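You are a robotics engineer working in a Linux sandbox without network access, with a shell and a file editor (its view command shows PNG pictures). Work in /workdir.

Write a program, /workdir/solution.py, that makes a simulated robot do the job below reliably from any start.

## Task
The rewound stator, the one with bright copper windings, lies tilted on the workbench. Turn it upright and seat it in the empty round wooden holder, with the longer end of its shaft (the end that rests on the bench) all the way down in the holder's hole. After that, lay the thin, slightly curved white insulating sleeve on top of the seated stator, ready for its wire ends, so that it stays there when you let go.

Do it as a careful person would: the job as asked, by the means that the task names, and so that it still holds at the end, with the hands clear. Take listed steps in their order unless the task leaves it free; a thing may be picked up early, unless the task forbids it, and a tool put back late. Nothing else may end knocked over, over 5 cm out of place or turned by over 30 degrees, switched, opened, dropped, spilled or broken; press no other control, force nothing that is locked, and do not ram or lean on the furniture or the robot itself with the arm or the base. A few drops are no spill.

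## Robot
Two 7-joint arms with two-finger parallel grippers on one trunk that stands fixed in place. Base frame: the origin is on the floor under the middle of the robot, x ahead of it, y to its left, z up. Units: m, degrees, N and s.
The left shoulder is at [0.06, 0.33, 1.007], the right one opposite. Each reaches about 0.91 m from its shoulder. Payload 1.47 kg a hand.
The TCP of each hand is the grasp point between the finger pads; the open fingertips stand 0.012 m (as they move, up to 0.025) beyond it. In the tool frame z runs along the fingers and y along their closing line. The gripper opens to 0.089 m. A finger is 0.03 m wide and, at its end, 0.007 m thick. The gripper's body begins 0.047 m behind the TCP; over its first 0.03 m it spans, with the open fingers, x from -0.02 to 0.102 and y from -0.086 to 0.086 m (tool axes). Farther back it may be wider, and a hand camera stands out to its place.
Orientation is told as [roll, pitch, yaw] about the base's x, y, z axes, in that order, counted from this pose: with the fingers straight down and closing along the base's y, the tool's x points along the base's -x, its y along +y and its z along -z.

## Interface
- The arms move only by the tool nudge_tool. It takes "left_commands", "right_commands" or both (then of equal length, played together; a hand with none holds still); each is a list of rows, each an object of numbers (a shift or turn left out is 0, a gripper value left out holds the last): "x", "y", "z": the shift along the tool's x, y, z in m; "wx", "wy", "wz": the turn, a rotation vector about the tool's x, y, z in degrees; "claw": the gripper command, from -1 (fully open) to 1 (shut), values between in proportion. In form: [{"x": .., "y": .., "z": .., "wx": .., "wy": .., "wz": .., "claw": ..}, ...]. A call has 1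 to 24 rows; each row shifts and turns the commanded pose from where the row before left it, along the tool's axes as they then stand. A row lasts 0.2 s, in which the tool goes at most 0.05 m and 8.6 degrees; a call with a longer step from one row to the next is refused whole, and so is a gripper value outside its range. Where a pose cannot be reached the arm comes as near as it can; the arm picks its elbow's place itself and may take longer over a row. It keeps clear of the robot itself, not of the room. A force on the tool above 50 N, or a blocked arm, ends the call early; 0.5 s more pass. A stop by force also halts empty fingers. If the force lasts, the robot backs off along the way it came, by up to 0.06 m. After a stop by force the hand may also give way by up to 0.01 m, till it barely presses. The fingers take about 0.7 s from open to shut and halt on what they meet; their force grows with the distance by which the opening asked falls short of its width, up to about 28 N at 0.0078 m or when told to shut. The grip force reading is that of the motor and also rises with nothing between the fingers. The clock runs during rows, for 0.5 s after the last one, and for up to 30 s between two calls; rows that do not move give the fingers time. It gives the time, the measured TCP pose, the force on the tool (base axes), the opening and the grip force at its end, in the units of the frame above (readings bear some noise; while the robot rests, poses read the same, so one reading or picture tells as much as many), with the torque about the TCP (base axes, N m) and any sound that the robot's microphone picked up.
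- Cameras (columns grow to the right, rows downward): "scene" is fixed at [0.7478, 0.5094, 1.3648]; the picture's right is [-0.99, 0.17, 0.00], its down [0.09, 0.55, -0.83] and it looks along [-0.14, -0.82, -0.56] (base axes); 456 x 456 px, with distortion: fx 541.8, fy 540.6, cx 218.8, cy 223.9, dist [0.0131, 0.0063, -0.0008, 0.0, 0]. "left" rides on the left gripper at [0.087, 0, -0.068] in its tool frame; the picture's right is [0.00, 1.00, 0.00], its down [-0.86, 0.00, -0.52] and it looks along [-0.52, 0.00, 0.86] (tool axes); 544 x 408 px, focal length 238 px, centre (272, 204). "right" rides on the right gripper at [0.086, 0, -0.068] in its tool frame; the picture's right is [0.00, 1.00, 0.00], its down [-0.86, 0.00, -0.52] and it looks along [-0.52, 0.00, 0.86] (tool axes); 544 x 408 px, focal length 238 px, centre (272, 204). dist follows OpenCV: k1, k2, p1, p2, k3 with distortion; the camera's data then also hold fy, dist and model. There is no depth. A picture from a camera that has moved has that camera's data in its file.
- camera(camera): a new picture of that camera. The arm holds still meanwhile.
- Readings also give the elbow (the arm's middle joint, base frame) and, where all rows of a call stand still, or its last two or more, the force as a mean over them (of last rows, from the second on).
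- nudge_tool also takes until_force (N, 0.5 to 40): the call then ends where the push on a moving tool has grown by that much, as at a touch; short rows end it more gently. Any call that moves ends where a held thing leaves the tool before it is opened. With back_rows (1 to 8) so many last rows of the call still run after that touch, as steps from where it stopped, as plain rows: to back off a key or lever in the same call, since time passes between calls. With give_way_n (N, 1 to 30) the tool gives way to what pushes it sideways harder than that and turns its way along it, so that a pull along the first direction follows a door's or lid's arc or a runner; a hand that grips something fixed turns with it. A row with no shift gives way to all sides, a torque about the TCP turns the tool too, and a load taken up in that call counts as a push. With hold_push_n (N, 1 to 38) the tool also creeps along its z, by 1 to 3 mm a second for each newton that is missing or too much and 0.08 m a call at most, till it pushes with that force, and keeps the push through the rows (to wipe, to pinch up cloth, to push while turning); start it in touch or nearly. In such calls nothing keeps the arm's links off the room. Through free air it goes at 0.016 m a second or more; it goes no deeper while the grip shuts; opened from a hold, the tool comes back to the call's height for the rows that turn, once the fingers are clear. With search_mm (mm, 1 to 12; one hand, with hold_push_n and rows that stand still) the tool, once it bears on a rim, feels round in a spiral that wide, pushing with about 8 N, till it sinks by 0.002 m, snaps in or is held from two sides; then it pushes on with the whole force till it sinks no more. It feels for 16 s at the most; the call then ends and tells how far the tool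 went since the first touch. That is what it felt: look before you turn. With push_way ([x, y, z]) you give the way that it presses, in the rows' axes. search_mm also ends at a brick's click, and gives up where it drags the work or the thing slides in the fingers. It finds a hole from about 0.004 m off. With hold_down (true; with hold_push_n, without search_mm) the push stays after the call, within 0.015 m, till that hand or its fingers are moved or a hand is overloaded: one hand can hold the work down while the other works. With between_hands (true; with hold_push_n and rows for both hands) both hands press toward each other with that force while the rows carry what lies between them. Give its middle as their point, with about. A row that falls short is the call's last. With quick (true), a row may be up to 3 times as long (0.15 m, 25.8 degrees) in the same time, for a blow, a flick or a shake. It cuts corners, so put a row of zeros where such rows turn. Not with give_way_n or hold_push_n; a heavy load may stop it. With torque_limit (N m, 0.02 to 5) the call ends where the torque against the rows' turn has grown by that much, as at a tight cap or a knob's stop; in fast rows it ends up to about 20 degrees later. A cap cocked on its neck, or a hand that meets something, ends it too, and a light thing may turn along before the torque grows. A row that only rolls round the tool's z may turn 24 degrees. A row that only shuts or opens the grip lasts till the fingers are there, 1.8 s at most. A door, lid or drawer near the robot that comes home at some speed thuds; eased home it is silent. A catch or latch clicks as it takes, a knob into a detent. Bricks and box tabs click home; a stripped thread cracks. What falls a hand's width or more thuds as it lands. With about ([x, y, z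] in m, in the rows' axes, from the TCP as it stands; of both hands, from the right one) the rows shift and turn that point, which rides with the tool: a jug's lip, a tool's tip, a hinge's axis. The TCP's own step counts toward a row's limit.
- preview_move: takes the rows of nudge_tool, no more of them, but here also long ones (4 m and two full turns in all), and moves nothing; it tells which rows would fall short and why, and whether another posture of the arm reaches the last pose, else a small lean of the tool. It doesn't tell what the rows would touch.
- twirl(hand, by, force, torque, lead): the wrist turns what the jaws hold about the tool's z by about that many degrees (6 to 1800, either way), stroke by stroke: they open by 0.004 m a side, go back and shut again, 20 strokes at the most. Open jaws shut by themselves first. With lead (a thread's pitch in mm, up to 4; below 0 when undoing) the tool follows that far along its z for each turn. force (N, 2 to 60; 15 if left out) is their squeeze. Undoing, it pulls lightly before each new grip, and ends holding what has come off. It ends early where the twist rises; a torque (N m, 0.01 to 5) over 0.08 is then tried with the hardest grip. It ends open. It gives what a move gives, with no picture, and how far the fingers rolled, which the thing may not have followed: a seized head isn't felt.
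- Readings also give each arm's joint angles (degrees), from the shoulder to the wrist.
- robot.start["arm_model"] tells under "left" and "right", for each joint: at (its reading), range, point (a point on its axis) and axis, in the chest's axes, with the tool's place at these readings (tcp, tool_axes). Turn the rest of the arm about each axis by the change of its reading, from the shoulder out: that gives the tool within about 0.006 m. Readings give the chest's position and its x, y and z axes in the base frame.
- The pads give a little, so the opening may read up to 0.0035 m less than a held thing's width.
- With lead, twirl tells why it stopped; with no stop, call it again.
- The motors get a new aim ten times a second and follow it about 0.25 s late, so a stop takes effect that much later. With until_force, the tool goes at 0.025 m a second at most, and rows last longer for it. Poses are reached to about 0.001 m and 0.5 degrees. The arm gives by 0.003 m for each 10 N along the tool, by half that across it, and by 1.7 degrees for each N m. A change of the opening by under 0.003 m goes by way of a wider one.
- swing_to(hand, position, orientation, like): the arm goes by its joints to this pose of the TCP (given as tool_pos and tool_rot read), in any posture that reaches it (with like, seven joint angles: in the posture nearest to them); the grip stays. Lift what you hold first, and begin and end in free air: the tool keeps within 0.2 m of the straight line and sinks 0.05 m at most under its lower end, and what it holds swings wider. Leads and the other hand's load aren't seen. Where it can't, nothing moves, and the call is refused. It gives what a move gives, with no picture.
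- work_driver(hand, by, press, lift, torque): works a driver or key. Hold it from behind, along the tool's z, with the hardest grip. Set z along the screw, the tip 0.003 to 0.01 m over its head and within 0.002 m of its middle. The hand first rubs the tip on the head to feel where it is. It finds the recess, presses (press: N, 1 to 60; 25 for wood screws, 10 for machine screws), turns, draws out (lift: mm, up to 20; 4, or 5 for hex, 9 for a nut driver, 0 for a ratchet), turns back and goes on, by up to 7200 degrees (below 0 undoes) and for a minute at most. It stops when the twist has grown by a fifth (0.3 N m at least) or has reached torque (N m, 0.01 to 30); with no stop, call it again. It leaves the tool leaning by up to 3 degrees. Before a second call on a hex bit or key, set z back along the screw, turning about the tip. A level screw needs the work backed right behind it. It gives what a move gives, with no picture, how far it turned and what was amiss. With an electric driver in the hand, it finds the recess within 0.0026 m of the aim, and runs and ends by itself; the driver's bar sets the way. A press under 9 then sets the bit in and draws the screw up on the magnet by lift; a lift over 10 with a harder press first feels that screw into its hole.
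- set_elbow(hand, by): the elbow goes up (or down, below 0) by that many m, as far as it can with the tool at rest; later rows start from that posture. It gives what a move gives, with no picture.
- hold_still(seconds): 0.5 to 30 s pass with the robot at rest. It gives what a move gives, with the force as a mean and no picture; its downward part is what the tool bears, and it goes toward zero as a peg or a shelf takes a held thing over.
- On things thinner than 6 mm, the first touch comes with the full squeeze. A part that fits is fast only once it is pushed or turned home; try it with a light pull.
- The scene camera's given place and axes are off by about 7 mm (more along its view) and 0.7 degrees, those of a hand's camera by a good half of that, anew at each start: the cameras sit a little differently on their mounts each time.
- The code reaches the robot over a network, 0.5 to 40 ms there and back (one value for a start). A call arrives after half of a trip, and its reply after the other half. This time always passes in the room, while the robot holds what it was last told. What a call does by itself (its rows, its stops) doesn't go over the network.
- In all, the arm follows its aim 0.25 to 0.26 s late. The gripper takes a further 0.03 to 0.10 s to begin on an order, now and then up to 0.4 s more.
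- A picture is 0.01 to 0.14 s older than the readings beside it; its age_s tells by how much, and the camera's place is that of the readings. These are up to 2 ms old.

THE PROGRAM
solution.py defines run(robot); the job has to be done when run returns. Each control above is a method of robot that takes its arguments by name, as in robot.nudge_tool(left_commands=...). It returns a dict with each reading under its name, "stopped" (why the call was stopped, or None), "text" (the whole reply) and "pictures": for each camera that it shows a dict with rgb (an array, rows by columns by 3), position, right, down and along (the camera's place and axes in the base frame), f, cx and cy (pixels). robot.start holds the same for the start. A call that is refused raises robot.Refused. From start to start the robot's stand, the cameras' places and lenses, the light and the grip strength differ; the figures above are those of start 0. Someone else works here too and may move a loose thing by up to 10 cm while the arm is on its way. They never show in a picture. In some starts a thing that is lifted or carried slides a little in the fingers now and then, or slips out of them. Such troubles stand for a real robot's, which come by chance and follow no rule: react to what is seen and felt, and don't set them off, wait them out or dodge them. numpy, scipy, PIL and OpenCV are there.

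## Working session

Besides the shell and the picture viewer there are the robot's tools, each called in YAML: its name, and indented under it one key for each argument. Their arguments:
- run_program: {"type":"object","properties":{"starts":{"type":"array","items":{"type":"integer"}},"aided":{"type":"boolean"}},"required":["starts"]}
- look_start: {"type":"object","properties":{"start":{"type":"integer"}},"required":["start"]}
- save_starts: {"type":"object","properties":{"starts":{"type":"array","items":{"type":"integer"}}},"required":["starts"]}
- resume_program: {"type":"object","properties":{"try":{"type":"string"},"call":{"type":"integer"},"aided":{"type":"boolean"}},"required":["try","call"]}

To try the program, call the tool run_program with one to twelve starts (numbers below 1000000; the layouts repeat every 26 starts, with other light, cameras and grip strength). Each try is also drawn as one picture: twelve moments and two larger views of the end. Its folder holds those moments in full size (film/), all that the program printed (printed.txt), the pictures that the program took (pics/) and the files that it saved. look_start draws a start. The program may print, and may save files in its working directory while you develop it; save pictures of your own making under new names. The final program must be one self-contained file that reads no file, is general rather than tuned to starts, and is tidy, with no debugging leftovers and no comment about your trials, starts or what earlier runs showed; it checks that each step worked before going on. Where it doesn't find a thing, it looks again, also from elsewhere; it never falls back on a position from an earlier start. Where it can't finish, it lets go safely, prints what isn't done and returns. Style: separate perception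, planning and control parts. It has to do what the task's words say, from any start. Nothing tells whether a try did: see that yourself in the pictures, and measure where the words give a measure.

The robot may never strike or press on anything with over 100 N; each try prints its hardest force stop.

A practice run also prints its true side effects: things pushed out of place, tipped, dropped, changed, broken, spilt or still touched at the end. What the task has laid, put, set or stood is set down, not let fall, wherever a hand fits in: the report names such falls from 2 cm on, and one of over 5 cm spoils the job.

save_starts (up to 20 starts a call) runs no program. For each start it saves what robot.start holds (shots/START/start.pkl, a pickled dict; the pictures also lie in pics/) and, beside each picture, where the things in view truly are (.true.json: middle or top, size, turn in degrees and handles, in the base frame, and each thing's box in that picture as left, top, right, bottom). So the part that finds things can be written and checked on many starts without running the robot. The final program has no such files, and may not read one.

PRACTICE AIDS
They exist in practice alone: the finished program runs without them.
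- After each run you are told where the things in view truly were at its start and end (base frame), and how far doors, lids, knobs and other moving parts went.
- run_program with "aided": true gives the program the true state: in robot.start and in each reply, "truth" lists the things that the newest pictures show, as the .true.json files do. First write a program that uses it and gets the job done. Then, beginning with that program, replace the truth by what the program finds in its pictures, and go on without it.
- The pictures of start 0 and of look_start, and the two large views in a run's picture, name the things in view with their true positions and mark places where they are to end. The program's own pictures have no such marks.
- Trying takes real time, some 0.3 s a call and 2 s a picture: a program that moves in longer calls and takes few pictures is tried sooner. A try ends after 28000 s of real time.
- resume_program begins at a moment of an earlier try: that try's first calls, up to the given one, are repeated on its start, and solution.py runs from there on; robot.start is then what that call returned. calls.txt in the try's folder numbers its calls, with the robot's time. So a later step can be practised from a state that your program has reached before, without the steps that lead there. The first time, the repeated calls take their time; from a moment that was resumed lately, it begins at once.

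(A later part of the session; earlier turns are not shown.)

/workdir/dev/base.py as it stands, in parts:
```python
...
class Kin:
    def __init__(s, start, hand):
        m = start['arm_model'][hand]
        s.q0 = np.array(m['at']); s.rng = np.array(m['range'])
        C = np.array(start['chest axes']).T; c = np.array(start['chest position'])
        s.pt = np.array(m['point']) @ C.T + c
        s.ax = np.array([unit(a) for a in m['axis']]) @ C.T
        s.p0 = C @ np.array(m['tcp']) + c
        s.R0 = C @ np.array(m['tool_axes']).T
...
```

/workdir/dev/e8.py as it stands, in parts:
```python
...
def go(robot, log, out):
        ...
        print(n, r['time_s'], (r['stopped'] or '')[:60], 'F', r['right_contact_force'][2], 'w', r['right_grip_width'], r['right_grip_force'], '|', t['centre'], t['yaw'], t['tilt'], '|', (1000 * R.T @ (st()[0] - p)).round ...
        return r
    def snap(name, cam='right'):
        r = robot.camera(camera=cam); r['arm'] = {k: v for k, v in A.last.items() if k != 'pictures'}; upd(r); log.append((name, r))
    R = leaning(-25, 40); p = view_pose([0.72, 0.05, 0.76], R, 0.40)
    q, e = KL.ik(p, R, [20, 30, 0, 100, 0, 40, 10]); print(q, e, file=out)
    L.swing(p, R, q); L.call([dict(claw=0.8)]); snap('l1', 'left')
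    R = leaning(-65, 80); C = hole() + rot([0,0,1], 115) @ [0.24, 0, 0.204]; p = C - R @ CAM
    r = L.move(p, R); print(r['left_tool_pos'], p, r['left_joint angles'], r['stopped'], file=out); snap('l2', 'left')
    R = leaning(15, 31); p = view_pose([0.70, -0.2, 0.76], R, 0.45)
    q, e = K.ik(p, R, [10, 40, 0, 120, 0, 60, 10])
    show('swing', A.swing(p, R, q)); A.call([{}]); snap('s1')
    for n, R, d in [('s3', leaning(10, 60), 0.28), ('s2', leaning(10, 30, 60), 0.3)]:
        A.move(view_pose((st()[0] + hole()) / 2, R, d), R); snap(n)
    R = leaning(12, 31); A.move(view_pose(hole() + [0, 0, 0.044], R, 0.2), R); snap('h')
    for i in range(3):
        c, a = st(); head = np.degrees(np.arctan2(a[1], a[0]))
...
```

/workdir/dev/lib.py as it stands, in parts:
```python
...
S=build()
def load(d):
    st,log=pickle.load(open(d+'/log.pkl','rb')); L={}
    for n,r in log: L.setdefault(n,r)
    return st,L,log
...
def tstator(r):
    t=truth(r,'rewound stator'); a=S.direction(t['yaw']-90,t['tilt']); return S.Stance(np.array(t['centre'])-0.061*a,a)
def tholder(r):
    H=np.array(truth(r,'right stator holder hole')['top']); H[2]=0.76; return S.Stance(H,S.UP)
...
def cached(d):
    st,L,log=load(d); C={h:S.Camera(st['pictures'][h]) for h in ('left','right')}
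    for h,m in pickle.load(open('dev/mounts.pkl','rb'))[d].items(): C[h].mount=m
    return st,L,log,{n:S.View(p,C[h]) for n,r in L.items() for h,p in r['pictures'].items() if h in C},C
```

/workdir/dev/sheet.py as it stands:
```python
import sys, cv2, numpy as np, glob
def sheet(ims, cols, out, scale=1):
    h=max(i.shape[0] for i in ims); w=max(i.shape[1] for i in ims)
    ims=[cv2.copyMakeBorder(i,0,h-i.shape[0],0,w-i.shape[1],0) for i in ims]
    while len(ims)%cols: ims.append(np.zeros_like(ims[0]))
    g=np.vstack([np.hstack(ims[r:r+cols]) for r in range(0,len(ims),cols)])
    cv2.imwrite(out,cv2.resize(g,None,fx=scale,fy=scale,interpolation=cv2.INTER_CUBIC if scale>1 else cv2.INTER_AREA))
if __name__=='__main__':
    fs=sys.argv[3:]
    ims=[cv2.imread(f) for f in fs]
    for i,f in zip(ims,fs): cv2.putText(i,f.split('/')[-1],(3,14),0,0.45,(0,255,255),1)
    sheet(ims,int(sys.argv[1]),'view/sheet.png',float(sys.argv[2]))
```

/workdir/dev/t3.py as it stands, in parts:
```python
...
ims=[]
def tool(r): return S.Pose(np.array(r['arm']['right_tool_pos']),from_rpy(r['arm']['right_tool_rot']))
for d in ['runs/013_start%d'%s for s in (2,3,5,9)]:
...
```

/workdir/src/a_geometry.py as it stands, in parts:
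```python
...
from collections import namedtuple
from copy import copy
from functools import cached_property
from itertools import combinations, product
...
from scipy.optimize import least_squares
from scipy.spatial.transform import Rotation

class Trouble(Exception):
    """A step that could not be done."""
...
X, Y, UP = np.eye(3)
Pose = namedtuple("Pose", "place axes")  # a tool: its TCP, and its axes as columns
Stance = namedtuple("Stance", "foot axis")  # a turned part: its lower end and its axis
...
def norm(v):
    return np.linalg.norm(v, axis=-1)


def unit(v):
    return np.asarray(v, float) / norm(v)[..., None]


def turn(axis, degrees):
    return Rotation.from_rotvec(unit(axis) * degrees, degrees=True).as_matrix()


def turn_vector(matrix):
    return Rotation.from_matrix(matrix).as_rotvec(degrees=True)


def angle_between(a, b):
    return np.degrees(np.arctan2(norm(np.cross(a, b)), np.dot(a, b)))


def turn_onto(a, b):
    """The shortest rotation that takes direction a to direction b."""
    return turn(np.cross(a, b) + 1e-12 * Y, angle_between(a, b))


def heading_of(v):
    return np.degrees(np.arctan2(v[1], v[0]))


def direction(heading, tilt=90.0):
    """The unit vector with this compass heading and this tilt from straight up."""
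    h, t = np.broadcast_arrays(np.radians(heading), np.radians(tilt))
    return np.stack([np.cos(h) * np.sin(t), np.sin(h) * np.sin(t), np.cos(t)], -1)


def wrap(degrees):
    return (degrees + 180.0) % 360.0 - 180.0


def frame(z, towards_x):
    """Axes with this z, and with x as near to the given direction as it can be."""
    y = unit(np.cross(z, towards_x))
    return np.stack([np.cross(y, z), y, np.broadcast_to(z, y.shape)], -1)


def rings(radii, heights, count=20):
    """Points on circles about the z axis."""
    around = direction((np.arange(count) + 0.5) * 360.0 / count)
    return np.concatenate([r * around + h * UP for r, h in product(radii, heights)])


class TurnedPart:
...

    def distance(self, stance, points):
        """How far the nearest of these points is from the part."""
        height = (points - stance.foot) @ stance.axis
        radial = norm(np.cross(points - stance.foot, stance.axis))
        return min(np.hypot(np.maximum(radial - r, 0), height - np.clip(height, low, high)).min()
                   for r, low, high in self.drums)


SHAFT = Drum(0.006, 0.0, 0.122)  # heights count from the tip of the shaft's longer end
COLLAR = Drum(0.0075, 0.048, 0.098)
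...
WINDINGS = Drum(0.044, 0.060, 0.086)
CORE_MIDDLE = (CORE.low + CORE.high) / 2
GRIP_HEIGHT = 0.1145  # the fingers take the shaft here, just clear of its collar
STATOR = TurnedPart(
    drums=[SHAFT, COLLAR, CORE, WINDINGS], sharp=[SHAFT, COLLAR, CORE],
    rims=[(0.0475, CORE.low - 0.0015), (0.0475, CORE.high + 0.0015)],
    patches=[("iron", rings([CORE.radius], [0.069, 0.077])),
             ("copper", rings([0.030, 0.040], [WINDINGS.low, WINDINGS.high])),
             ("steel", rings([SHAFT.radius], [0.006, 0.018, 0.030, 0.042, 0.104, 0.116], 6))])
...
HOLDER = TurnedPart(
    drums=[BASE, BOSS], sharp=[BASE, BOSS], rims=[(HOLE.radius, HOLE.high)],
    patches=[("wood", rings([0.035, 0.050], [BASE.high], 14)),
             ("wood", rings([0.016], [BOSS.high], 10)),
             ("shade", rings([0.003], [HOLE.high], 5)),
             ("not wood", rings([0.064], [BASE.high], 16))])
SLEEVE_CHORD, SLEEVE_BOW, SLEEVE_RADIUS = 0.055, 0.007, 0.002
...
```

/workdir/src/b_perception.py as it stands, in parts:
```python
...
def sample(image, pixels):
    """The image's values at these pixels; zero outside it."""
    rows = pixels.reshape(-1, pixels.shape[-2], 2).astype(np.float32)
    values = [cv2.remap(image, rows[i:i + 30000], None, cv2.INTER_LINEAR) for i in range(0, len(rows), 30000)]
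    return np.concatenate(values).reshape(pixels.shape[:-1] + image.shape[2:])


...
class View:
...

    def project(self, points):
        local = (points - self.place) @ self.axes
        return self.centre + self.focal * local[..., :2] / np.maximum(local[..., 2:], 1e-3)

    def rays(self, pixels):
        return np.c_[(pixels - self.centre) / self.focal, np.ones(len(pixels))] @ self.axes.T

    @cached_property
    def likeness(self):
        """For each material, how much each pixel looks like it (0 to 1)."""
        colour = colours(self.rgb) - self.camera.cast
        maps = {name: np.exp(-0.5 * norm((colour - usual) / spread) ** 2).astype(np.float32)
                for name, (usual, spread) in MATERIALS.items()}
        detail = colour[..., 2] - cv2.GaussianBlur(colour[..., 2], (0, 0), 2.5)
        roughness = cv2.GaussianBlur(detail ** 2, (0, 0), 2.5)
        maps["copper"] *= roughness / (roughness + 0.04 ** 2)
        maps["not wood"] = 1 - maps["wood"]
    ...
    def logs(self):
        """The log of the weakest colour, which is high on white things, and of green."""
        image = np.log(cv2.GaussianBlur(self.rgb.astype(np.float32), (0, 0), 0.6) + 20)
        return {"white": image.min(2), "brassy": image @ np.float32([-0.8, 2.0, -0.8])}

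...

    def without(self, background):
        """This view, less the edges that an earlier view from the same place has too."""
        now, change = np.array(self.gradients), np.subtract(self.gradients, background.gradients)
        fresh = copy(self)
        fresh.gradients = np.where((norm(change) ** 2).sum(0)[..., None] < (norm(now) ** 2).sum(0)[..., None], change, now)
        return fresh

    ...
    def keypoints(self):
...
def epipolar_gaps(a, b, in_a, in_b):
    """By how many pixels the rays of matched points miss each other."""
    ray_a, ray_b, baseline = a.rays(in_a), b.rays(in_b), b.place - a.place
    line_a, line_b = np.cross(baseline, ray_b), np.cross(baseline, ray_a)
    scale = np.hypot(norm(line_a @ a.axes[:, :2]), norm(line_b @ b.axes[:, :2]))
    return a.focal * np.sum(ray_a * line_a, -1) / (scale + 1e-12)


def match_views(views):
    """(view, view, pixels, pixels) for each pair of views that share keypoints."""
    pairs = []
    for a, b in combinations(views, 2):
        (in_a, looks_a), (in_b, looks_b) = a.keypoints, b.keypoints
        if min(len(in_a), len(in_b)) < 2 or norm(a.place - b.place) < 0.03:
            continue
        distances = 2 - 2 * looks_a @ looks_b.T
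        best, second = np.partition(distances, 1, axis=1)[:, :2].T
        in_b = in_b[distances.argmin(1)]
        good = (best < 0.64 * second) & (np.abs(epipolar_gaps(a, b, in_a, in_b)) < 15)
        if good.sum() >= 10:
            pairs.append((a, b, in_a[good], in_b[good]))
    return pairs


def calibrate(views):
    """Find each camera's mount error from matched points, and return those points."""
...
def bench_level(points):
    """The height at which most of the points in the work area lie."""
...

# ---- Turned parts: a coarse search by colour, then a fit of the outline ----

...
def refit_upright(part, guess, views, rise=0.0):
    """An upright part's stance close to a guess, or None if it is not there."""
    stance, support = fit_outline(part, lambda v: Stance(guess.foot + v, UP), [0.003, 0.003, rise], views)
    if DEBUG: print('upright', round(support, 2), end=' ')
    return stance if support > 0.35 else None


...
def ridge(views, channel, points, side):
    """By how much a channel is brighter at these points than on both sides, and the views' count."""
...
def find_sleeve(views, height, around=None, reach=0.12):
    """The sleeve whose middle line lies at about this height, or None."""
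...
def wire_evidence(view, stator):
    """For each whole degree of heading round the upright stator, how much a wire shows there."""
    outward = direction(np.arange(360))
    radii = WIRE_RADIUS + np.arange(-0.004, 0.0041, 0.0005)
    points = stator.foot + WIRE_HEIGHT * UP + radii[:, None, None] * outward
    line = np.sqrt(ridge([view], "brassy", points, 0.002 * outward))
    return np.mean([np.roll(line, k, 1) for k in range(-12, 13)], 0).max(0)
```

```bash
cd /workdir; python3 - <<'E'
p='src/b_perception.py'; s=open(p).read()
a=s.index('    def without(self'); b=s.index('    @cached_property\n    def keypoints')
s=s[:a]+s[b:]
s=s.replace('''# ---- Turned parts: a coarse''','''def standing_things(points, level):
    """The points that lie in clusters on low things on the bench."""
    points = points[(points[:, 2] > level + 0.012) & (points[:, 2] < level + 0.15)]
    return points[KDTree(points).query_ball_point(points, 0.015, return_length=True) >= 5]


# ---- Turned parts: a coarse''')
open(p,'w').write(s)
p='src/a_geometry.py'; s=open(p).read()
s=s.replace("from copy import copy\n","").replace("from scipy.spatial.transform","from scipy.spatial import KDTree\nfrom scipy.spatial.transform")
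a=s.index('    def distance(self'); b=s.index('SHAFT = Drum')
s=s[:a]+'''    def surface(self, stance):
        """Points all over the part's drums, in the base frame."""
        points = [rings(np.linspace(r, 0, int(r / 0.008) + 1, endpoint=False),
                        np.linspace(low, high, int((high - low) / 0.006) + 2), int(r * 600) + 8)
                  for r, low, high in self.drums]
        return stance.foot + np.concatenate(points) @ turn_onto(UP, stance.axis).T


'''+s[b:]
s=s.replace("GRIP_HEIGHT = 0.1145  # the fingers take the shaft here, just clear of its collar","GRIP_HEIGHT = (COLLAR.high + SHAFT.high) / 2  # the fingers hold the shaft above its collar")
open(p,'w').write(s)
import pickle,numpy as np
st=pickle.load(open('shots/2/start.pkl','rb'))
for h in ('left','right'): print(st['arm_model'][h]['range'], st['arm_model'][h].keys())
print(list(st.keys()))
Z=[]
for i in range(40):
    st=pickle.load(open(f'shots/{i}/start.pkl','rb')); Z.append(st['left_tool_pos']+st['right_tool_pos']+st['left_tool_rot']+st['right_tool_rot'])
print(np.min(Z,0),np.max(Z,0))
E
cat > src/c_planning.py <<'E'


# ======================================================================================
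# Planning: postures, viewpoints, grasps and paths
# ======================================================================================

FINGERS_DOWN = np.diag([-1.0, 1.0, -1.0])  # the tool's axes at zero roll, pitch and yaw
CAMERA_PLACE, CAMERA_SIGHT = np.array([0.086, 0.0, -0.068]), unit([-0.517, 0.0, 0.856])
FULL_OPENING, FINGERTIP, FINGER_HALF_WIDTH = 0.089, 0.0245, 0.015


class Kinematics:
    """One arm's joints, as the robot describes them at the start."""

    def __init__(self, start, hand):
        model = start["arm_model"][hand]
        chest, chest_axes = np.array(start["chest position"]), np.array(start["chest axes"])
        self.zero, self.limits = np.array(model["at"]), np.array(model["range"])
        self.points, self.axes = chest + model["point"] @ chest_axes, unit(model["axis"] @ chest_axes)
        self.tool = Pose(chest + model["tcp"] @ chest_axes, (model["tool_axes"] @ chest_axes).T)
        self.shoulder = self.points[1]
        self.easy = np.array([20.0, 25.0, 0.0, 100.0, 0.0, 0.0, 0.0])  # elbow up, wrist straight

    def outward(self, place):
        """The heading from the shoulder to a place."""
        return heading_of(place - self.shoulder)

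    def forward(self, joints):
        """The tool's pose, and a point on each joint's axis and that axis."""
        turns = Rotation.from_rotvec(self.axes * (joints - self.zero)[:, None], degrees=True).as_matrix()
        rotation, shift, points, axes = np.eye(3), np.zeros(3), [], []
        for point, axis, own in zip(self.points, self.axes, turns):
            points.append(rotation @ point + shift)
            axes.append(rotation @ axis)
            rotation = rotation @ own
            shift = points[-1] - rotation @ point
        return Pose(rotation @ self.tool.place + shift, rotation @ self.tool.axes), np.array(points), np.array(axes)

    def solve(self, pose, joints=None):
        """Joint angles for a pose, kept clear of the limits and near the easy posture, or None."""
        joints = self.easy if joints is None else joints
        for step in range(40):
            tool, points, axes = self.forward(joints)
            error = np.r_[pose.place - tool.place, 0.25 * np.radians(turn_vector(pose.axes @ tool.axes.T))]
            if step > 6 and norm(error) < 5e-4:
                return joints
            jacobian = np.vstack([np.cross(axes, tool.place - points).T, 0.25 * axes.T])
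            inverse = jacobian.T @ np.linalg.inv(jacobian @ jacobian.T + 2e-4 * np.eye(6))
            relax = (np.eye(7) - inverse @ jacobian) @ (self.easy - joints) * (0.3 if step < 6 else 0.0)
            change = np.degrees(inverse @ error) + relax
            joints = np.clip(joints + change * min(1, 25 / (np.abs(change).max() + 1e-9)), *(self.limits + [6, -6]).T)
        return None

    def strain(self, poses):
        """How awkward it is to pass through these poses in turn; infinite where one is out of reach."""
        joints, worst = None, 0.0
        for pose in poses:
            joints = self.solve(pose, joints)
            if joints is None:
                return np.inf
            stretch = max(0.0, 50 - joints[3]) / 20
            worst = max(worst, np.sum(((joints - self.easy) / [150, 150, 150, 200, 90, 90, 130]) ** 2) + stretch ** 2)
        return worst


def leaning(heading, lean, spin=0.0):
    """Tool axes with the fingers leaning from straight down towards a heading.

    Without spin, the camera is on the far side and the fingers close across the heading.
    """
    return turn(UP, heading) @ turn(Y, -lean) @ turn(UP, 180 + spin) @ FINGERS_DOWN


def viewpoint(target, axes, distance):
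    """The tool pose at which the camera looks at a target from this distance."""
    return Pose(target - axes @ (distance * CAMERA_SIGHT + CAMERA_PLACE), axes)


def hand_boxes(opening):
    """The fingers, the gripper's body, its camera and the wrist, as pairs of corners in tool axes."""
    gap, half = opening / 2, FINGER_HALF_WIDTH
    finger = np.array([[(-half, gap, -0.012), (half, gap + 0.011, FINGERTIP)],
                       [(-half, gap, -0.047), (half, gap + 0.024, -0.012)]])
    body = [[(-0.02, -0.086, -0.077), (0.03, 0.086, -0.047)],
            [(0.03, -0.025, -0.090), (0.102, 0.025, -0.047)],
            [(-0.045, -0.045, -0.250), (0.045, 0.045, -0.077)]]
    return np.sort(np.concatenate([finger, finger * [1, -1, 1], body]), axis=1)


def clearance(pose, opening, points):
    """The distance from the hand to the nearest of these points."""
    boxes, local = hand_boxes(opening), ((points - pose.place) @ pose.axes)[:, None]
    return norm(local - np.clip(local, boxes[:, 0], boxes[:, 1])).min(initial=1.0)


def lowest(pose, opening):
    """The height of the hand's lowest corner."""
    return pose.place[2] + (hand_boxes(opening) * pose.axes[2]).min(1).sum(1).min()
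E
cat > dev/t6.py <<'E'
from lib import *
from itertools import product
st,L,log,V,C=cached('runs/013_start3'); K=S.Kinematics(st,'left'); print(K.points*1e3)
for hole in [np.array([.775,-.16,.81]),np.array([.725,-.11,.81])]:
    out=[]; t=time.time()
    for az,el,roll,up in product([105,115,125,135],[25,32],[-120,-90,-60,-30,0,30,60,90],[0,15]):
        d=S.direction(az,90-el); eye=hole+0.28*d; sight=S.unit(hole+[0,0,.03]-eye)
        cam=S.frame(sight,S.UP)@S.turn(S.UP,roll)   # x = picture up
        axes=cam@S.turn(S.Y,31.1-up)
        p=S.Pose(eye-axes@S.CAMERA_PLACE,axes); c=K.strain([p])
        if np.isfinite(c): out.append((c,az,el,roll,up,S.lowest(p,.089),*K.solve(p),*p.place*1e3))
    out.sort(); print(time.time()-t,len(out)); print(np.array([o for o in out if o[5]>.85 and o[1]<=125][:9]))
pts=S.calibrate([V[n] for n in ['s1','s2','s3','l1']]); o=S.standing_things(pts,.76); print(len(pts),len(o))
im=V['s1'].rgb[...,::-1].copy()
for p,u in zip(o,V['s1'].project(o)): cv2.circle(im,tuple(int(x) for x in u),2,(0,int(255-(p[2]-.76)*1700),int((p[2]-.76)*1700)),-1)
sheet([im],1,'view/sheet.png',1.5)
E
python3 dev/t6.py
```

```text
[[-175.0, 175.0], [-116.0, 118.0], [-175.0, 175.0], [-3.0, 181.0], [-175.0, 175.0], [-95.0, 178.0], [-175.0, 175.0]] dict_keys(['at', 'range', 'point', 'axis', 'slides', 'tcp', 'tool_axes'])
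[[-175.0, 175.0], [-116.0, 118.0], [-175.0, 175.0], [-3.0, 181.0], [-175.0, 175.0], [-95.0, 178.0], [-175.0, 175.0]] dict_keys(['at', 'range', 'point', 'axis', 'slides', 'tcp', 'tool_axes'])
['stopped', 'text', 'time_s', 'left_tool_pos', 'left_tool_rot', 'left_contact_force', 'left_torque', 'left_grip_width', 'left_grip_force', 'left_joint angles', 'left_elbow', 'right_tool_pos', 'right_tool_rot', 'right_contact_force', 'right_torque', 'right_grip_width', 'right_grip_force', 'right_joint angles', 'right_elbow', 'chest position', 'chest axes', 'pictures', 'arm_model']
[ 0.3717  0.0614  0.9912  0.3072 -0.6452  1.0134  0.      0.      0.
  0.     -0.1    -0.1   ] [ 0.5074  0.156   1.1155  0.4763 -0.1741  1.1213  0.      0.      0.
  0.1     0.      0.    ]
[[  60.07  329.99 1007.  ]
 [  60.07  329.99 1007.  ]
 [  -2.02  380.1  1288.9 ]
 [  38.67  350.29 1303.2 ]
 [ 317.53  145.14 1362.1 ]
 [ 317.53  145.14 1362.1 ]
 [ 378.62   99.92 1265.1 ]]
1.743765115737915 91
[[   0.38  105.     32.   -120.      0.      0.87   14.04   36.63   23.46   96.83   44.97   -3.96   41.    707.32  -36.3   929.81]
 [   0.41  115.     32.    -90.     15.      0.86  -16.49   50.58   57.94  115.63    8.22  -28.07   30.9   650.58  -44.08  918.59]
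 [   0.42  105.     32.    -90.     15.      0.86  -27.47   59.53   68.65  110.51   15.1   -12.66    7.75  672.6   -24.24  918.59]
 [   0.43  125.     32.    -90.     15.      0.86    6.54   40.14   37.2   115.96   15.45  -37.12   48.62  632.34  -67.45  918.59]
 [   0.45  105.     25.   -120.      0.      0.85   -9.43   48.15   52.34  102.26   34.89  -17.16   35.65  703.83  -23.27  912.78]
 [   0.5   115.     32.   -120.      0.      0.87   35.12   34.19    3.     99.81   47.54   -9.     56.99  686.87  -49.94  929.81]
 [   0.5   115.     25.   -120.      0.      0.85    5.59   41.39   38.08  106.02   34.59  -26.36   54.76  681.17  -37.7   912.78]
 [   0.54  125.     32.   -120.     15.      0.89   11.28   33.9    35.8   106.2    45.82  -19.1    53.32  647.5   -74.2   947.12]
 [   0.59  115.     32.   -120.     15.      0.89   -4.82   38.2    50.32  102.74   56.18   -9.78   26.94  664.34  -53.36  947.12]]
1.5251612663269043 102
[[   0.49  115.     32.   -120.      0.      0.87   11.7    25.69   28.14  117.68   42.59  -18.88   54.91  636.87    0.06  929.81]
 [   0.51  105.     32.   -120.      0.      0.87  -10.26   32.12   48.76  113.53   47.28  -12.61   31.82  657.32   13.7   929.81]
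 [   0.55  115.     32.    -90.     15.      0.86  -30.56   47.69   65.64  131.53    4.51  -33.22   31.82  600.58    5.92  918.59]
 [   0.55  125.     32.    -90.     15.      0.86   -1.68   32.05   40.02  132.52    8.09  -43.41   56.77  582.34  -17.45  918.59]
 [   0.55  105.     32.    -90.     15.      0.86  -42.09   58.9    75.83  126.31   13.26  -16.51    6.54  622.6    25.76  918.59]
 [   0.58  105.     25.   -120.      0.      0.85  -27.36   47.34   66.28  119.63   30.55  -23.92   34.92  653.83   26.73  912.78]
 [   0.6   115.     25.   -120.      0.      0.85   -9.77   35.48   48.83  124.26   24.94  -32.83   62.17  631.17   12.3   912.78]
 [   0.67  125.     32.   -120.     15.      0.89  -11.64   30.07   57.42  124.15   38.67  -26.83   56.58  597.5   -24.2   947.12]
 [   0.7   125.     25.   -120.      0.      0.85   18.32   29.15   25.83  123.16   38.09  -36.63   72.47  611.36   -5.86  912.78]]
192 23
```

View /workdir/view/sheet.png

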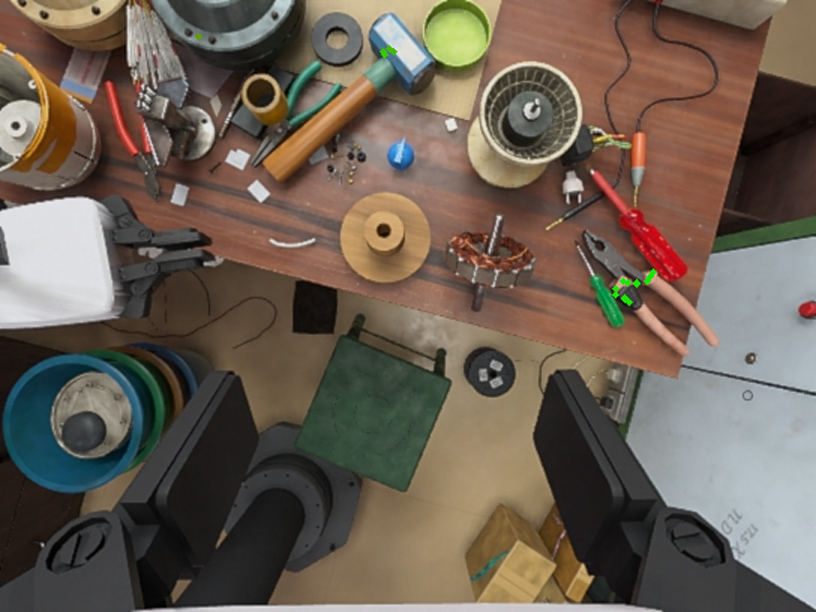

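```bash
cd /workdir; python3 - <<'E'
p='src/b_perception.py'; s=open(p).read()
a=s.index('def standing_things'); b=s.index('# ---- Turned parts: a coarse')
s=s[:a]+s[b:]
s=s.replace('''        distances = 2 - 2 * looks_a @ looks_b.T
''','''        normals = unit(np.cross(b.place - a.place, a.rays(in_a)))
        possible = np.abs(normals @ b.rays(in_b).T) * b.focal < 15
        distances = np.where(possible, 2 - 2 * looks_a @ looks_b.T, 2.0)
''').replace('''        good = (best < 0.64 * second) & (np.abs(epipolar_gaps(a, b, in_a, in_b)) < 15)
''','''        good = (best < 0.55 * second) & (best < 0.25)
''')
open(p,'w').write(s)
p='src/a_geometry.py'; s=open(p).read()
s=s.replace("from scipy.spatial import KDTree\n","")
open(p,'w').write(s)
E
cat > dev/t7.py <<'E'
from lib import *
for d in ['runs/013_start3','runs/013_start5','runs/013_start2']:
    st,L,log,V,C=cached(d); vs=[V[n] for n in ['s1','s2','s3','h','top','l1','l2']]
    print([len(v.keypoints[0]) for v in vs]); P=S.match_views(vs); print([(len(p[2]),int((abs(S.epipolar_gaps(*p))<.7).sum())) for p in P])
    m=[c.mount.copy() for c in C.values()]; pts=S.calibrate(vs); print(len(pts),S.bench_level(pts),[(c.mount-x)*np.repeat([1e3,1],3) for c,x in zip(C.values(),m)])
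E
python3 dev/t7.py
cat >> src/c_planning.py <<'E'


def bulk_penalty(pose, level):
    """A cost for bringing the hand's bulky parts down among the things on the bench."""
    bottom = pose.place[2] + (hand_boxes(FULL_OPENING)[4:] * pose.axes[2]).min(1).sum(1).min()
    return max(0.0, level + 0.10 - bottom) / 0.06


def cheapest(options, failure):
    """The plan of the cheapest (cost, plan) option."""
    cost, plan = min(options, key=lambda option: option[0], default=(np.inf, None))
    if not np.isfinite(cost):
        raise Trouble(failure)
    return plan


def plan_lookout(arm, target, heading):
    """A pose from which the arm's camera sees the target from the side, about from this heading."""
    options = []
    for aside, tilt, roll, distance in product((-8, 0, 10, 20), (58, 52), (-120, -90, -60), (0.29, 0.33, 0.38)):
        back = direction(heading + aside, tilt)
        axes = frame(-back, UP) @ turn(UP, roll) @ turn(Y, angle_between(CAMERA_SIGHT, UP) - 10)
        pose = Pose(target + distance * back - axes @ CAMERA_PLACE, axes)
        if lowest(pose, FULL_OPENING) > target[2] + 0.045:
            options.append((arm.strain([pose]) + abs(aside) / 100 + abs(tilt - 58) / 60 + 6 * distance, pose))
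    return cheapest(options, "the holder cannot be watched from the side")


# ---- The stator ----

Hold = namedtuple("Hold", "foot axis")  # the held stator's stance in tool axes
StatorPlan = namedtuple("StatorPlan", "approach grasp path")  # path: (stance, tool axes) till upright
APPROACH_OPENING = 0.05


def hold_of(tool, stance):
    """The pads centre the shaft between them and square it to their closing line."""
    flat = [1, 0, 1]
    return Hold((stance.foot - tool.place) @ tool.axes * flat, unit(stance.axis @ tool.axes * flat))


def held_stance(tool, hold):
    return Stance(tool.place + tool.axes @ hold.foot, tool.axes @ hold.axis)


def tool_for(hold, stance, axes):
    """The tool pose, near the given axes, that brings the held stator to a stance."""
    axes = turn_onto(axes @ hold.axis, stance.axis) @ axes
    return Pose(stance.foot - axes @ hold.foot, axes)


def shaft_grasp(stator, roll, slant):
    """A grasp of the shaft's short end: slant is 0 end on and 90 from the side, roll 0 from above."""
    base = frame(-stator.axis, turn(stator.axis, roll) @ UP)
    axes = base @ turn(Y, -slant)
    corner = (FINGERTIP - 0.007) * max(np.cos(np.radians(slant)), 0) + FINGER_HALF_WIDTH * abs(np.sin(np.radians(slant)))
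    return Pose(stator.foot + (COLLAR.high + 0.002 + corner) * stator.axis - 0.007 * axes[:, 2], axes)


def uprighting(stator, axes, heading, level):
    """The path that stands the stator up on its tip and leaves the tool facing a heading.

    The tip stays on the bench while the stator leans far, as the pads cannot bear that torque.
    """
    tilt, hinge = angle_between(stator.axis, UP), np.cross(stator.axis, UP)
    yaw = wrap(heading - 90 - heading_of(turn(hinge, tilt) @ -axes[:, 1]))
    under_core = CORE_MIDDLE * 0.85 * stator.axis * [1, 1, 0]
    path = []
    for share in np.linspace(0, 1, 21):
        rotation = turn(UP, yaw * share ** 2) @ turn(hinge, tilt * share)
        late = max(0.0, share - 0.4) / 0.6
        sink = SHAFT.radius * (np.sin(np.radians(tilt)) - np.sin(np.radians(tilt * (1 - share))))
        foot = stator.foot + late ** 2 * under_core + (0.010 * late - sink) * UP
        path.append((Stance(foot, rotation @ stator.axis), rotation @ axes))
    return path


def plan_stator(arm, stator, holder, heading):
    """The best way to take the lying stator, stand it up and bring it to the holder."""
    if stator.axis[2] < 0:
        raise Trouble("the stator lies on the short end of its shaft")
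    level, options = holder.foot[2], []
    solid, stand = STATOR.surface(stator), HOLDER.surface(holder)
    for roll, slant in product(range(-180, 180, 20), (96, 80, 60, 40, 20, 5, -15)):
        grasp = shaft_grasp(stator, roll, slant)
        approach = Pose(grasp.place - 0.055 * grasp.axes[:, 2], grasp.axes)
        if grasp.axes[2, 2] > -0.2 or clearance(grasp, APPROACH_OPENING, solid) < 0.004:
            continue
        hold, path = hold_of(grasp, stator), uprighting(stator, grasp.axes, heading, level)
        poses = [approach] + [tool_for(hold, *step) for step in path[::4]]
        if min(min(lowest(p, APPROACH_OPENING) - level, clearance(p, APPROACH_OPENING, stand)) for p in poses) < 0.006:
            continue
        poses += [tool_for(hold, Stance(holder.foot + height * UP, UP), path[-1][1]) for height in (0.07, 0.0)]
        swing = angle_between(grasp.axes[:, 1], poses[-1].axes[:, 1])
        cost = arm.strain(poses) + max(bulk_penalty(p, level) for p in poses) + swing / 120 + abs(slant - 96) / 150
        options.append((cost, StatorPlan(approach, grasp, path)))
    return cheapest(options, "the stator lies where the hand cannot take it")


# ---- The sleeve ----

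SleevePlan = namedtuple("SleevePlan", "pick place")
PINCH_OPENING, RELEASE_OPENING = 0.018, 0.011


def pinch(point, along, towards, lean):
    """A pose whose fingertips stand at a point, astride a line, leaning towards a heading."""
    axes = frame(direction(towards, 180 - lean), direction(along))
    low_corner = FINGER_HALF_WIDTH * np.clip(np.degrees(np.arcsin(-axes[2, 0])) / 25, -0.8, 0.8)
    return Pose(point - axes @ [low_corner, 0, FINGERTIP], axes)


def raised(pose, height):
    return Pose(pose.place + height * UP, pose.axes)


def pinch_options(arm, point, along, opening, solid):
    """(cost, pose) for the ways to pinch a line at a point, clear of the solid points."""
    options = []
    for flip, aside, lean in product((0, 180), (-45, -20, 0, 20, 45), (6, 10, 14, 20, 30)):
        pose = pinch(point, along + flip, arm.outward(point) + aside, lean)
        pitch, bank = np.degrees(np.abs(np.arcsin(pose.axes[2, :2])))
        if bank < 16 and clearance(pose, opening, solid) > 0.004:
            cost = arm.strain([raised(pose, 0.04), raised(pose, -0.005)])
            options.append((cost + (bank / 14) ** 2 + (pitch / 25) ** 2, pose))
    return options


def plan_pick(arm, sleeve, stator, holder):
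    """The pose in which the fingertips stand astride the sleeve's middle."""
    point = sleeve.middle - SLEEVE_RADIUS * UP
    solid = np.concatenate([STATOR.surface(stator), HOLDER.surface(holder)])
    return cheapest(pinch_options(arm, point, sleeve.heading, PINCH_OPENING, solid[solid[:, 2] > point[2] + 0.005]),
                    "the sleeve lies where the hand cannot take it")


def plan_laying(arm, sleeve, pick, stator, wires):
    """The pose that lays the held sleeve along the windings, clear of the shaft and the wire ends."""
    solid = STATOR.surface(stator)
    shaft = solid[solid[:, 2] > stator.foot[2] + WINDINGS.high + 0.002]
    ends_side = np.sign(sleeve.bow * direction(sleeve.heading + 90) @ pick.axes[:, 1])
    options = []
    for heading in range(0, 360, 20):
        point = stator.foot + (WINDINGS.high + 0.001) * UP + 0.031 * direction(heading)
        crowding = wires[np.arange(heading - 45, heading + 46) % 360].mean() / wires.mean()
        for cost, pose in pinch_options(arm, point, heading + 90, RELEASE_OPENING, shaft):
            curves_away = ends_side * pose.axes[:, 1] @ direction(heading) > 0
            options.append((cost + 1.5 * crowding + 0.4 * curves_away, pose))
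    return cheapest(options, "the top of the stator is out of reach")
E
cat > dev/t8.py <<'E'
from lib import *
S.DEBUG=False
for d in ['runs/013_start3','runs/013_start2','runs/013_start13']:
    st,L,log,V,C=cached(d); K=S.Kinematics(st,'right'); KL=S.Kinematics(st,'left'); H=tholder(L['h']); T=tstator(L['top']); hd=K.outward(H.foot)+8
    t=time.time(); p=S.plan_lookout(KL,H.foot+.05*S.UP,hd+90); print('lookout',p.place*1e3,KL.solve(p),S.lowest(p,.089),round(time.time()-t,1))
    for h in ([8] if '2' in d[-1] or '13' in d[-2:] else [8,50,90,130,180,-130,-90,-50]):
        a=S.direction(h,56); c=T.foot+.073*T.axis; T2=S.Stance(c-.073*a,a); t=time.time()
        try:
            p=S.plan_stator(K,T2,H,hd); g=p.grasp; z=g.axes[:,2]; e=p.path[-1][1]
            print(h,'slant',round(S.angle_between(z,-a)),'lean',round(S.angle_between(z,-S.UP)),'to',round(S.heading_of(z)),'cam',g.axes[:,0],'hold',S.hold_of(g,T2).foot*1e3,'q',K.solve(g).round(),'end z',e[:,2],'x',e[:,0],round(time.time()-t,1))
        except S.Trouble as e: print(h,e)
    if 'look' in V and '13' not in d[-2:]:
        sl=S.find_sleeve([V['s1']],.762); seated=S.Stance(H.foot+.006*S.UP,S.UP); t=time.time(); pk=S.plan_pick(K,sl,seated,H); pl=S.plan_laying(K,sl,pk,seated,S.wire_evidence(V['look'],seated))
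        for p in pk,pl: print('  ',(p.place-H.foot)*1e3,'lean',round(S.angle_between(p.axes[:,2],-S.UP)),round(S.heading_of(p.axes[:,2])),'cam',round(S.heading_of(p.axes[:,0])),K.solve(p).round(),round(time.time()-t,1))
E
python3 dev/t8.py
```

```text
[1213, 993, 1360, 1147, 1041, 887, 541]
[(67, 48), (87, 54), (88, 59), (65, 42), (69, 44), (17, 7), (73, 44), (75, 49), (46, 22), (62, 42), (32, 13), (40, 24), (63, 41), (49, 20), (32, 3), (108, 76), (32, 17), (14, 5), (29, 8), (19, 5), (30, 10)]
545 0.7608907542782231 [array([-0.13,  0.56,  1.42,  0.11,  0.07,  0.02]), array([ 0.09,  0.18,  0.08,  0.02, -0.02, -0.01])]
[1219, 1019, 1487, 1208, 1148, 1520, 993]
[(48, 24), (83, 54), (76, 57), (63, 42), (78, 46), (16, 4), (75, 41), (78, 52), (46, 32), (71, 43), (41, 13), (55, 32), (75, 44), (49, 33), (24, 5), (118, 78), (36, 17), (16, 4), (39, 11), (19, 6), (49, 22)]
575 0.760732922458655 [array([ 0.93, -0.19,  0.14,  0.  , -0.07,  0.01]), array([ 0.12, -0.12,  0.13, -0.01, -0.01,  0.03])]
[1321, 1100, 1466, 1319, 1240, 1104, 706]
[(40, 23), (95, 51), (104, 72), (79, 56), (77, 42), (13, 0), (78, 42), (81, 57), (58, 42), (93, 59), (59, 33), (66, 39), (71, 52), (68, 38), (34, 12), (141, 112), (54, 29), (25, 7), (53, 21), (22, 5), (31, 14)]
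718 0.7608479236034666 [array([-0.19, -0.37,  0.18, -0.05,  0.02, -0.04]), array([ 0.06, -0.04,  0.12, -0.  , -0.01, -0.02])]
lookout [666.96 -36.79 930.4 ] [ -1.64  36.04  40.97 109.98  24.47 -14.38  26.83] 0.8692713467015803 0.3
8 slant 80 lean 24 to 8 cam [-0.9  -0.13 -0.41] hold [116.02  -0.    27.46] q [ -26.   61.   48.   71.  -54.   44. -159.] end z [ 0.92  0.36 -0.17] x [-0.16 -0.06 -0.98] 2.6
50 slant 80 lean 44 to -16 cam [-0.66 -0.61 -0.44] hold [116.02  -0.    27.46] q [ 52.  65. -54.  88.  66.  15. 121.] end z [ 0.92  0.36 -0.17] x [-0.16 -0.06 -0.98] 2.3
90 slant 40 lean 22 to -54 cam [-0.26 -0.94  0.24] hold [ 79.09  -0.   101.26] q [ 36.  61. -43.  63.  20.  57. 108.] end z [ 0.6   0.23 -0.77] x [-0.71 -0.28 -0.64] 2.0
130 slant 40 lean 22 to -14 cam [ 0.4  -0.88  0.24] hold [ 79.09   0.   101.26] q [ 29.  42. -26.  91.  15.  31.  65.] end z [ 0.6   0.23 -0.77] x [-0.71 -0.28 -0.64] 3.0
180 slant 40 lean 33 to 49 cam [ 0.86 -0.49  0.13] hold [ 79.09   0.   101.26] q [-15.  38.  17.  96.  32.  30.  -1.] end z [ 0.6   0.23 -0.77] x [-0.71 -0.28 -0.64] 4.0
-130 slant 60 lean 34 to -36 cam [ 0.35  0.92 -0.17] hold [105.43  -0.    67.87] q [ 17.  38. -15.  96. -34.  25. -36.] end z [ 0.81  0.32 -0.5 ] x [-0.47 -0.18 -0.87] 3.9
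-90 slant 60 lean 34 to 4 cam [-0.32  0.93 -0.17] hold [105.43   0.    67.87] q [-19.  42.  20.  97. -33.  11. -89.] end z [ 0.81  0.32 -0.5 ] x [-0.47 -0.18 -0.87] 3.2
-50 slant 60 lean 17 to 32 cam [-0.76  0.64 -0.09] hold [105.43  -0.    67.87] q [ -22.   59.   37.   63.  -26.   52. -131.] end z [ 0.81  0.32 -0.5 ] x [-0.47 -0.18 -0.87] 2.7
   [-40.13 110.06  24.37] lean 6 23 cam 106 [ 16.  64.  14.  51. -14.  60. -78.] 2.5
   [ -3.05  33.38 119.84] lean 20 -4 cam 12 [23. 47. -8. 70. -3. 45.  9.] 2.5
lookout [606.78   3.47 930.4 ] [ -7.91  25.65  44.02 128.38  16.44 -23.52  42.26] 0.8692713467015803 0.3
8 slant 80 lean 24 to 8 cam [-0.9  -0.13 -0.41] hold [116.02  -0.    27.46] q [ -26.   51.   45.   87.  -55.   38. -149.] end z [ 0.88  0.44 -0.17] x [-0.16 -0.08 -0.98] 3.1
   [-40.93 109.94  24.47] lean 6 48 cam 106 [ 17.  57.  17.  64. -14.  55. -72.] 2.6
   [ -4.47  33.19 117.83] lean 10 -24 cam 11 [27. 49. -6. 62. -3. 62. 14.] 2.6
lookout [659.17   5.91 930.4 ] [ -8.81  32.8   44.37 117.43  21.01 -17.92  31.38] 0.8692713467015803 0.3
8 slant 80 lean 24 to 8 cam [-0.9  -0.13 -0.41] hold [116.02  -0.    27.46] q [ -19.   60.   44.   69.  -52.   44. -155.] end z [ 0.89  0.42 -0.17] x [-0.16 -0.07 -0.98] 3.0
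```

```bash
cd /workdir; python3 - <<'E'
p='src/c_planning.py'; s=open(p).read()
s=s.replace('''    base = frame(-stator.axis, turn(stator.axis, roll) @ UP)
    axes = base @ turn(Y, -slant)
    corner = (FINGERTIP - 0.007) * max(np.cos(np.radians(slant)), 0) + FINGER_HALF_WIDTH * abs(np.sin(np.radians(slant)))
''','''    axes = frame(-stator.axis, turn(stator.axis, roll) @ -UP) @ turn(Y, slant)
    cosine, sine, _ = direction(slant)
    corner = (FINGERTIP - 0.007) * max(cosine, 0) + FINGER_HALF_WIDTH * sine
''').replace("wrap(heading - 90 - heading_of","wrap(heading + 90 - heading_of").replace("(96, 80, 60, 40, 20, 5, -15)","(96, 80, 60, 40, 25, 12)")
open(p,'w').write(s)
E
python3 dev/t8.py | grep slant | cut -c1-150
cat > dev/t9.py <<'E'
from lib import *
S.DEBUG=False
ims=[]
for d in ['runs/013_start%d'%i for i in (2,3,5,9)]+['runs/010_start%d'%i for i in (1,4,6,10)]:
    st,L,log,V,C=cached(d); v=V['look']; c=tstator(L['look']); c=S.refit_upright(S.STATOR,S.Stance(c.foot,S.UP),[v])
    o=S.direction(np.arange(360)); radii=.035+np.arange(-.008,.0081,.0004); P=c.foot+.092*S.UP+radii[:,None,None]*o
    a=S.sample(v.rgb,v.project(P))[...,::-1]
    im=np.log(cv2.GaussianBlur(v.rgb.astype(np.float32),(0,0),.6)+20); row=[a]
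    for w in ([0,1,0],[-.8,2,-.8]):
        v.logs['t']=im@np.float32(w); r=S.ridge([v],'t',P,.002*o); row.append(cv2.cvtColor(np.clip(r*900,0,255).astype(np.uint8),cv2.COLOR_GRAY2BGR))
    ims.append(np.vstack(row))
sheet(ims,2,'view/sheet.png',2)
E
python3 dev/t9.py
```

```text
8 slant 80 lean 24 to 8 cam [0.9  0.13 0.41] hold [-116.02    0.     27.46] q [ 4. 49.  0. 74.  3. 32. -7.] end z [ 0.92  0.36 -0.17] x [0.16 0.06 0.9
50 slant 60 lean 17 to -32 cam [0.76 0.64 0.09] hold [-105.43   -0.     67.87] q [ 12.  56.  -5.  58.  -9.  53. -25.] end z [ 0.81  0.32 -0.5 ] x [0.4
90 slant 60 lean 17 to 8 cam [0.17 0.98 0.09] hold [-105.43    0.     67.87] q [ -1.  46.  12.  77. -12.  40. -66.] end z [ 0.81  0.32 -0.5 ] x [0.47 
130 slant 40 lean 46 to 1 cam [0.03 1.   0.04] hold [-79.09  -0.   101.26] q [ 23.  39. -24. 109. -35. -15. -40.] end z [ 0.6   0.23 -0.77] x [0.71 0.
180 slant 12 lean 68 to 0 cam [0.37 0.   0.93] hold [-25.    -0.   124.61] q [ 13.  48.  -7. 117.   6. -52.   4.] end z [ 0.19  0.08 -0.98] x [0.91 0.
-130 slant 40 lean 46 to -1 cam [ 0.03 -1.    0.04] hold [-79.09   0.   101.26] q [ -1.  37.  11. 110.  39. -16.  50.] end z [ 0.6   0.23 -0.77] x [0.
-90 slant 60 lean 17 to -8 cam [ 0.17 -0.98  0.09] hold [-105.43   -0.     67.87] q [ 17.  47. -22.  79.  19.  40.  71.] end z [ 0.81  0.32 -0.5 ] x [
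-50 slant 60 lean 17 to 32 cam [ 0.76 -0.64  0.09] hold [-105.43    0.     67.87] q [ 1. 53. -3. 63. 16. 50. 30.] end z [ 0.81  0.32 -0.5 ] x [0.47 0.
8 slant 60 lean 4 to 8 cam [0.99 0.14 0.07] hold [-105.43    0.     67.87] q [ 9. 57. -2. 53.  2. 66. -0.] end z [ 0.78  0.38 -0.5 ] x [0.45 0.22 0.87
8 slant 80 lean 24 to 8 cam [0.9  0.13 0.41] hold [-116.02    0.     27.46] q [ 9. 50. -2. 73.  2. 33. -2.] end z [ 0.89  0.42 -0.17] x [0.16 0.07 0.9
```

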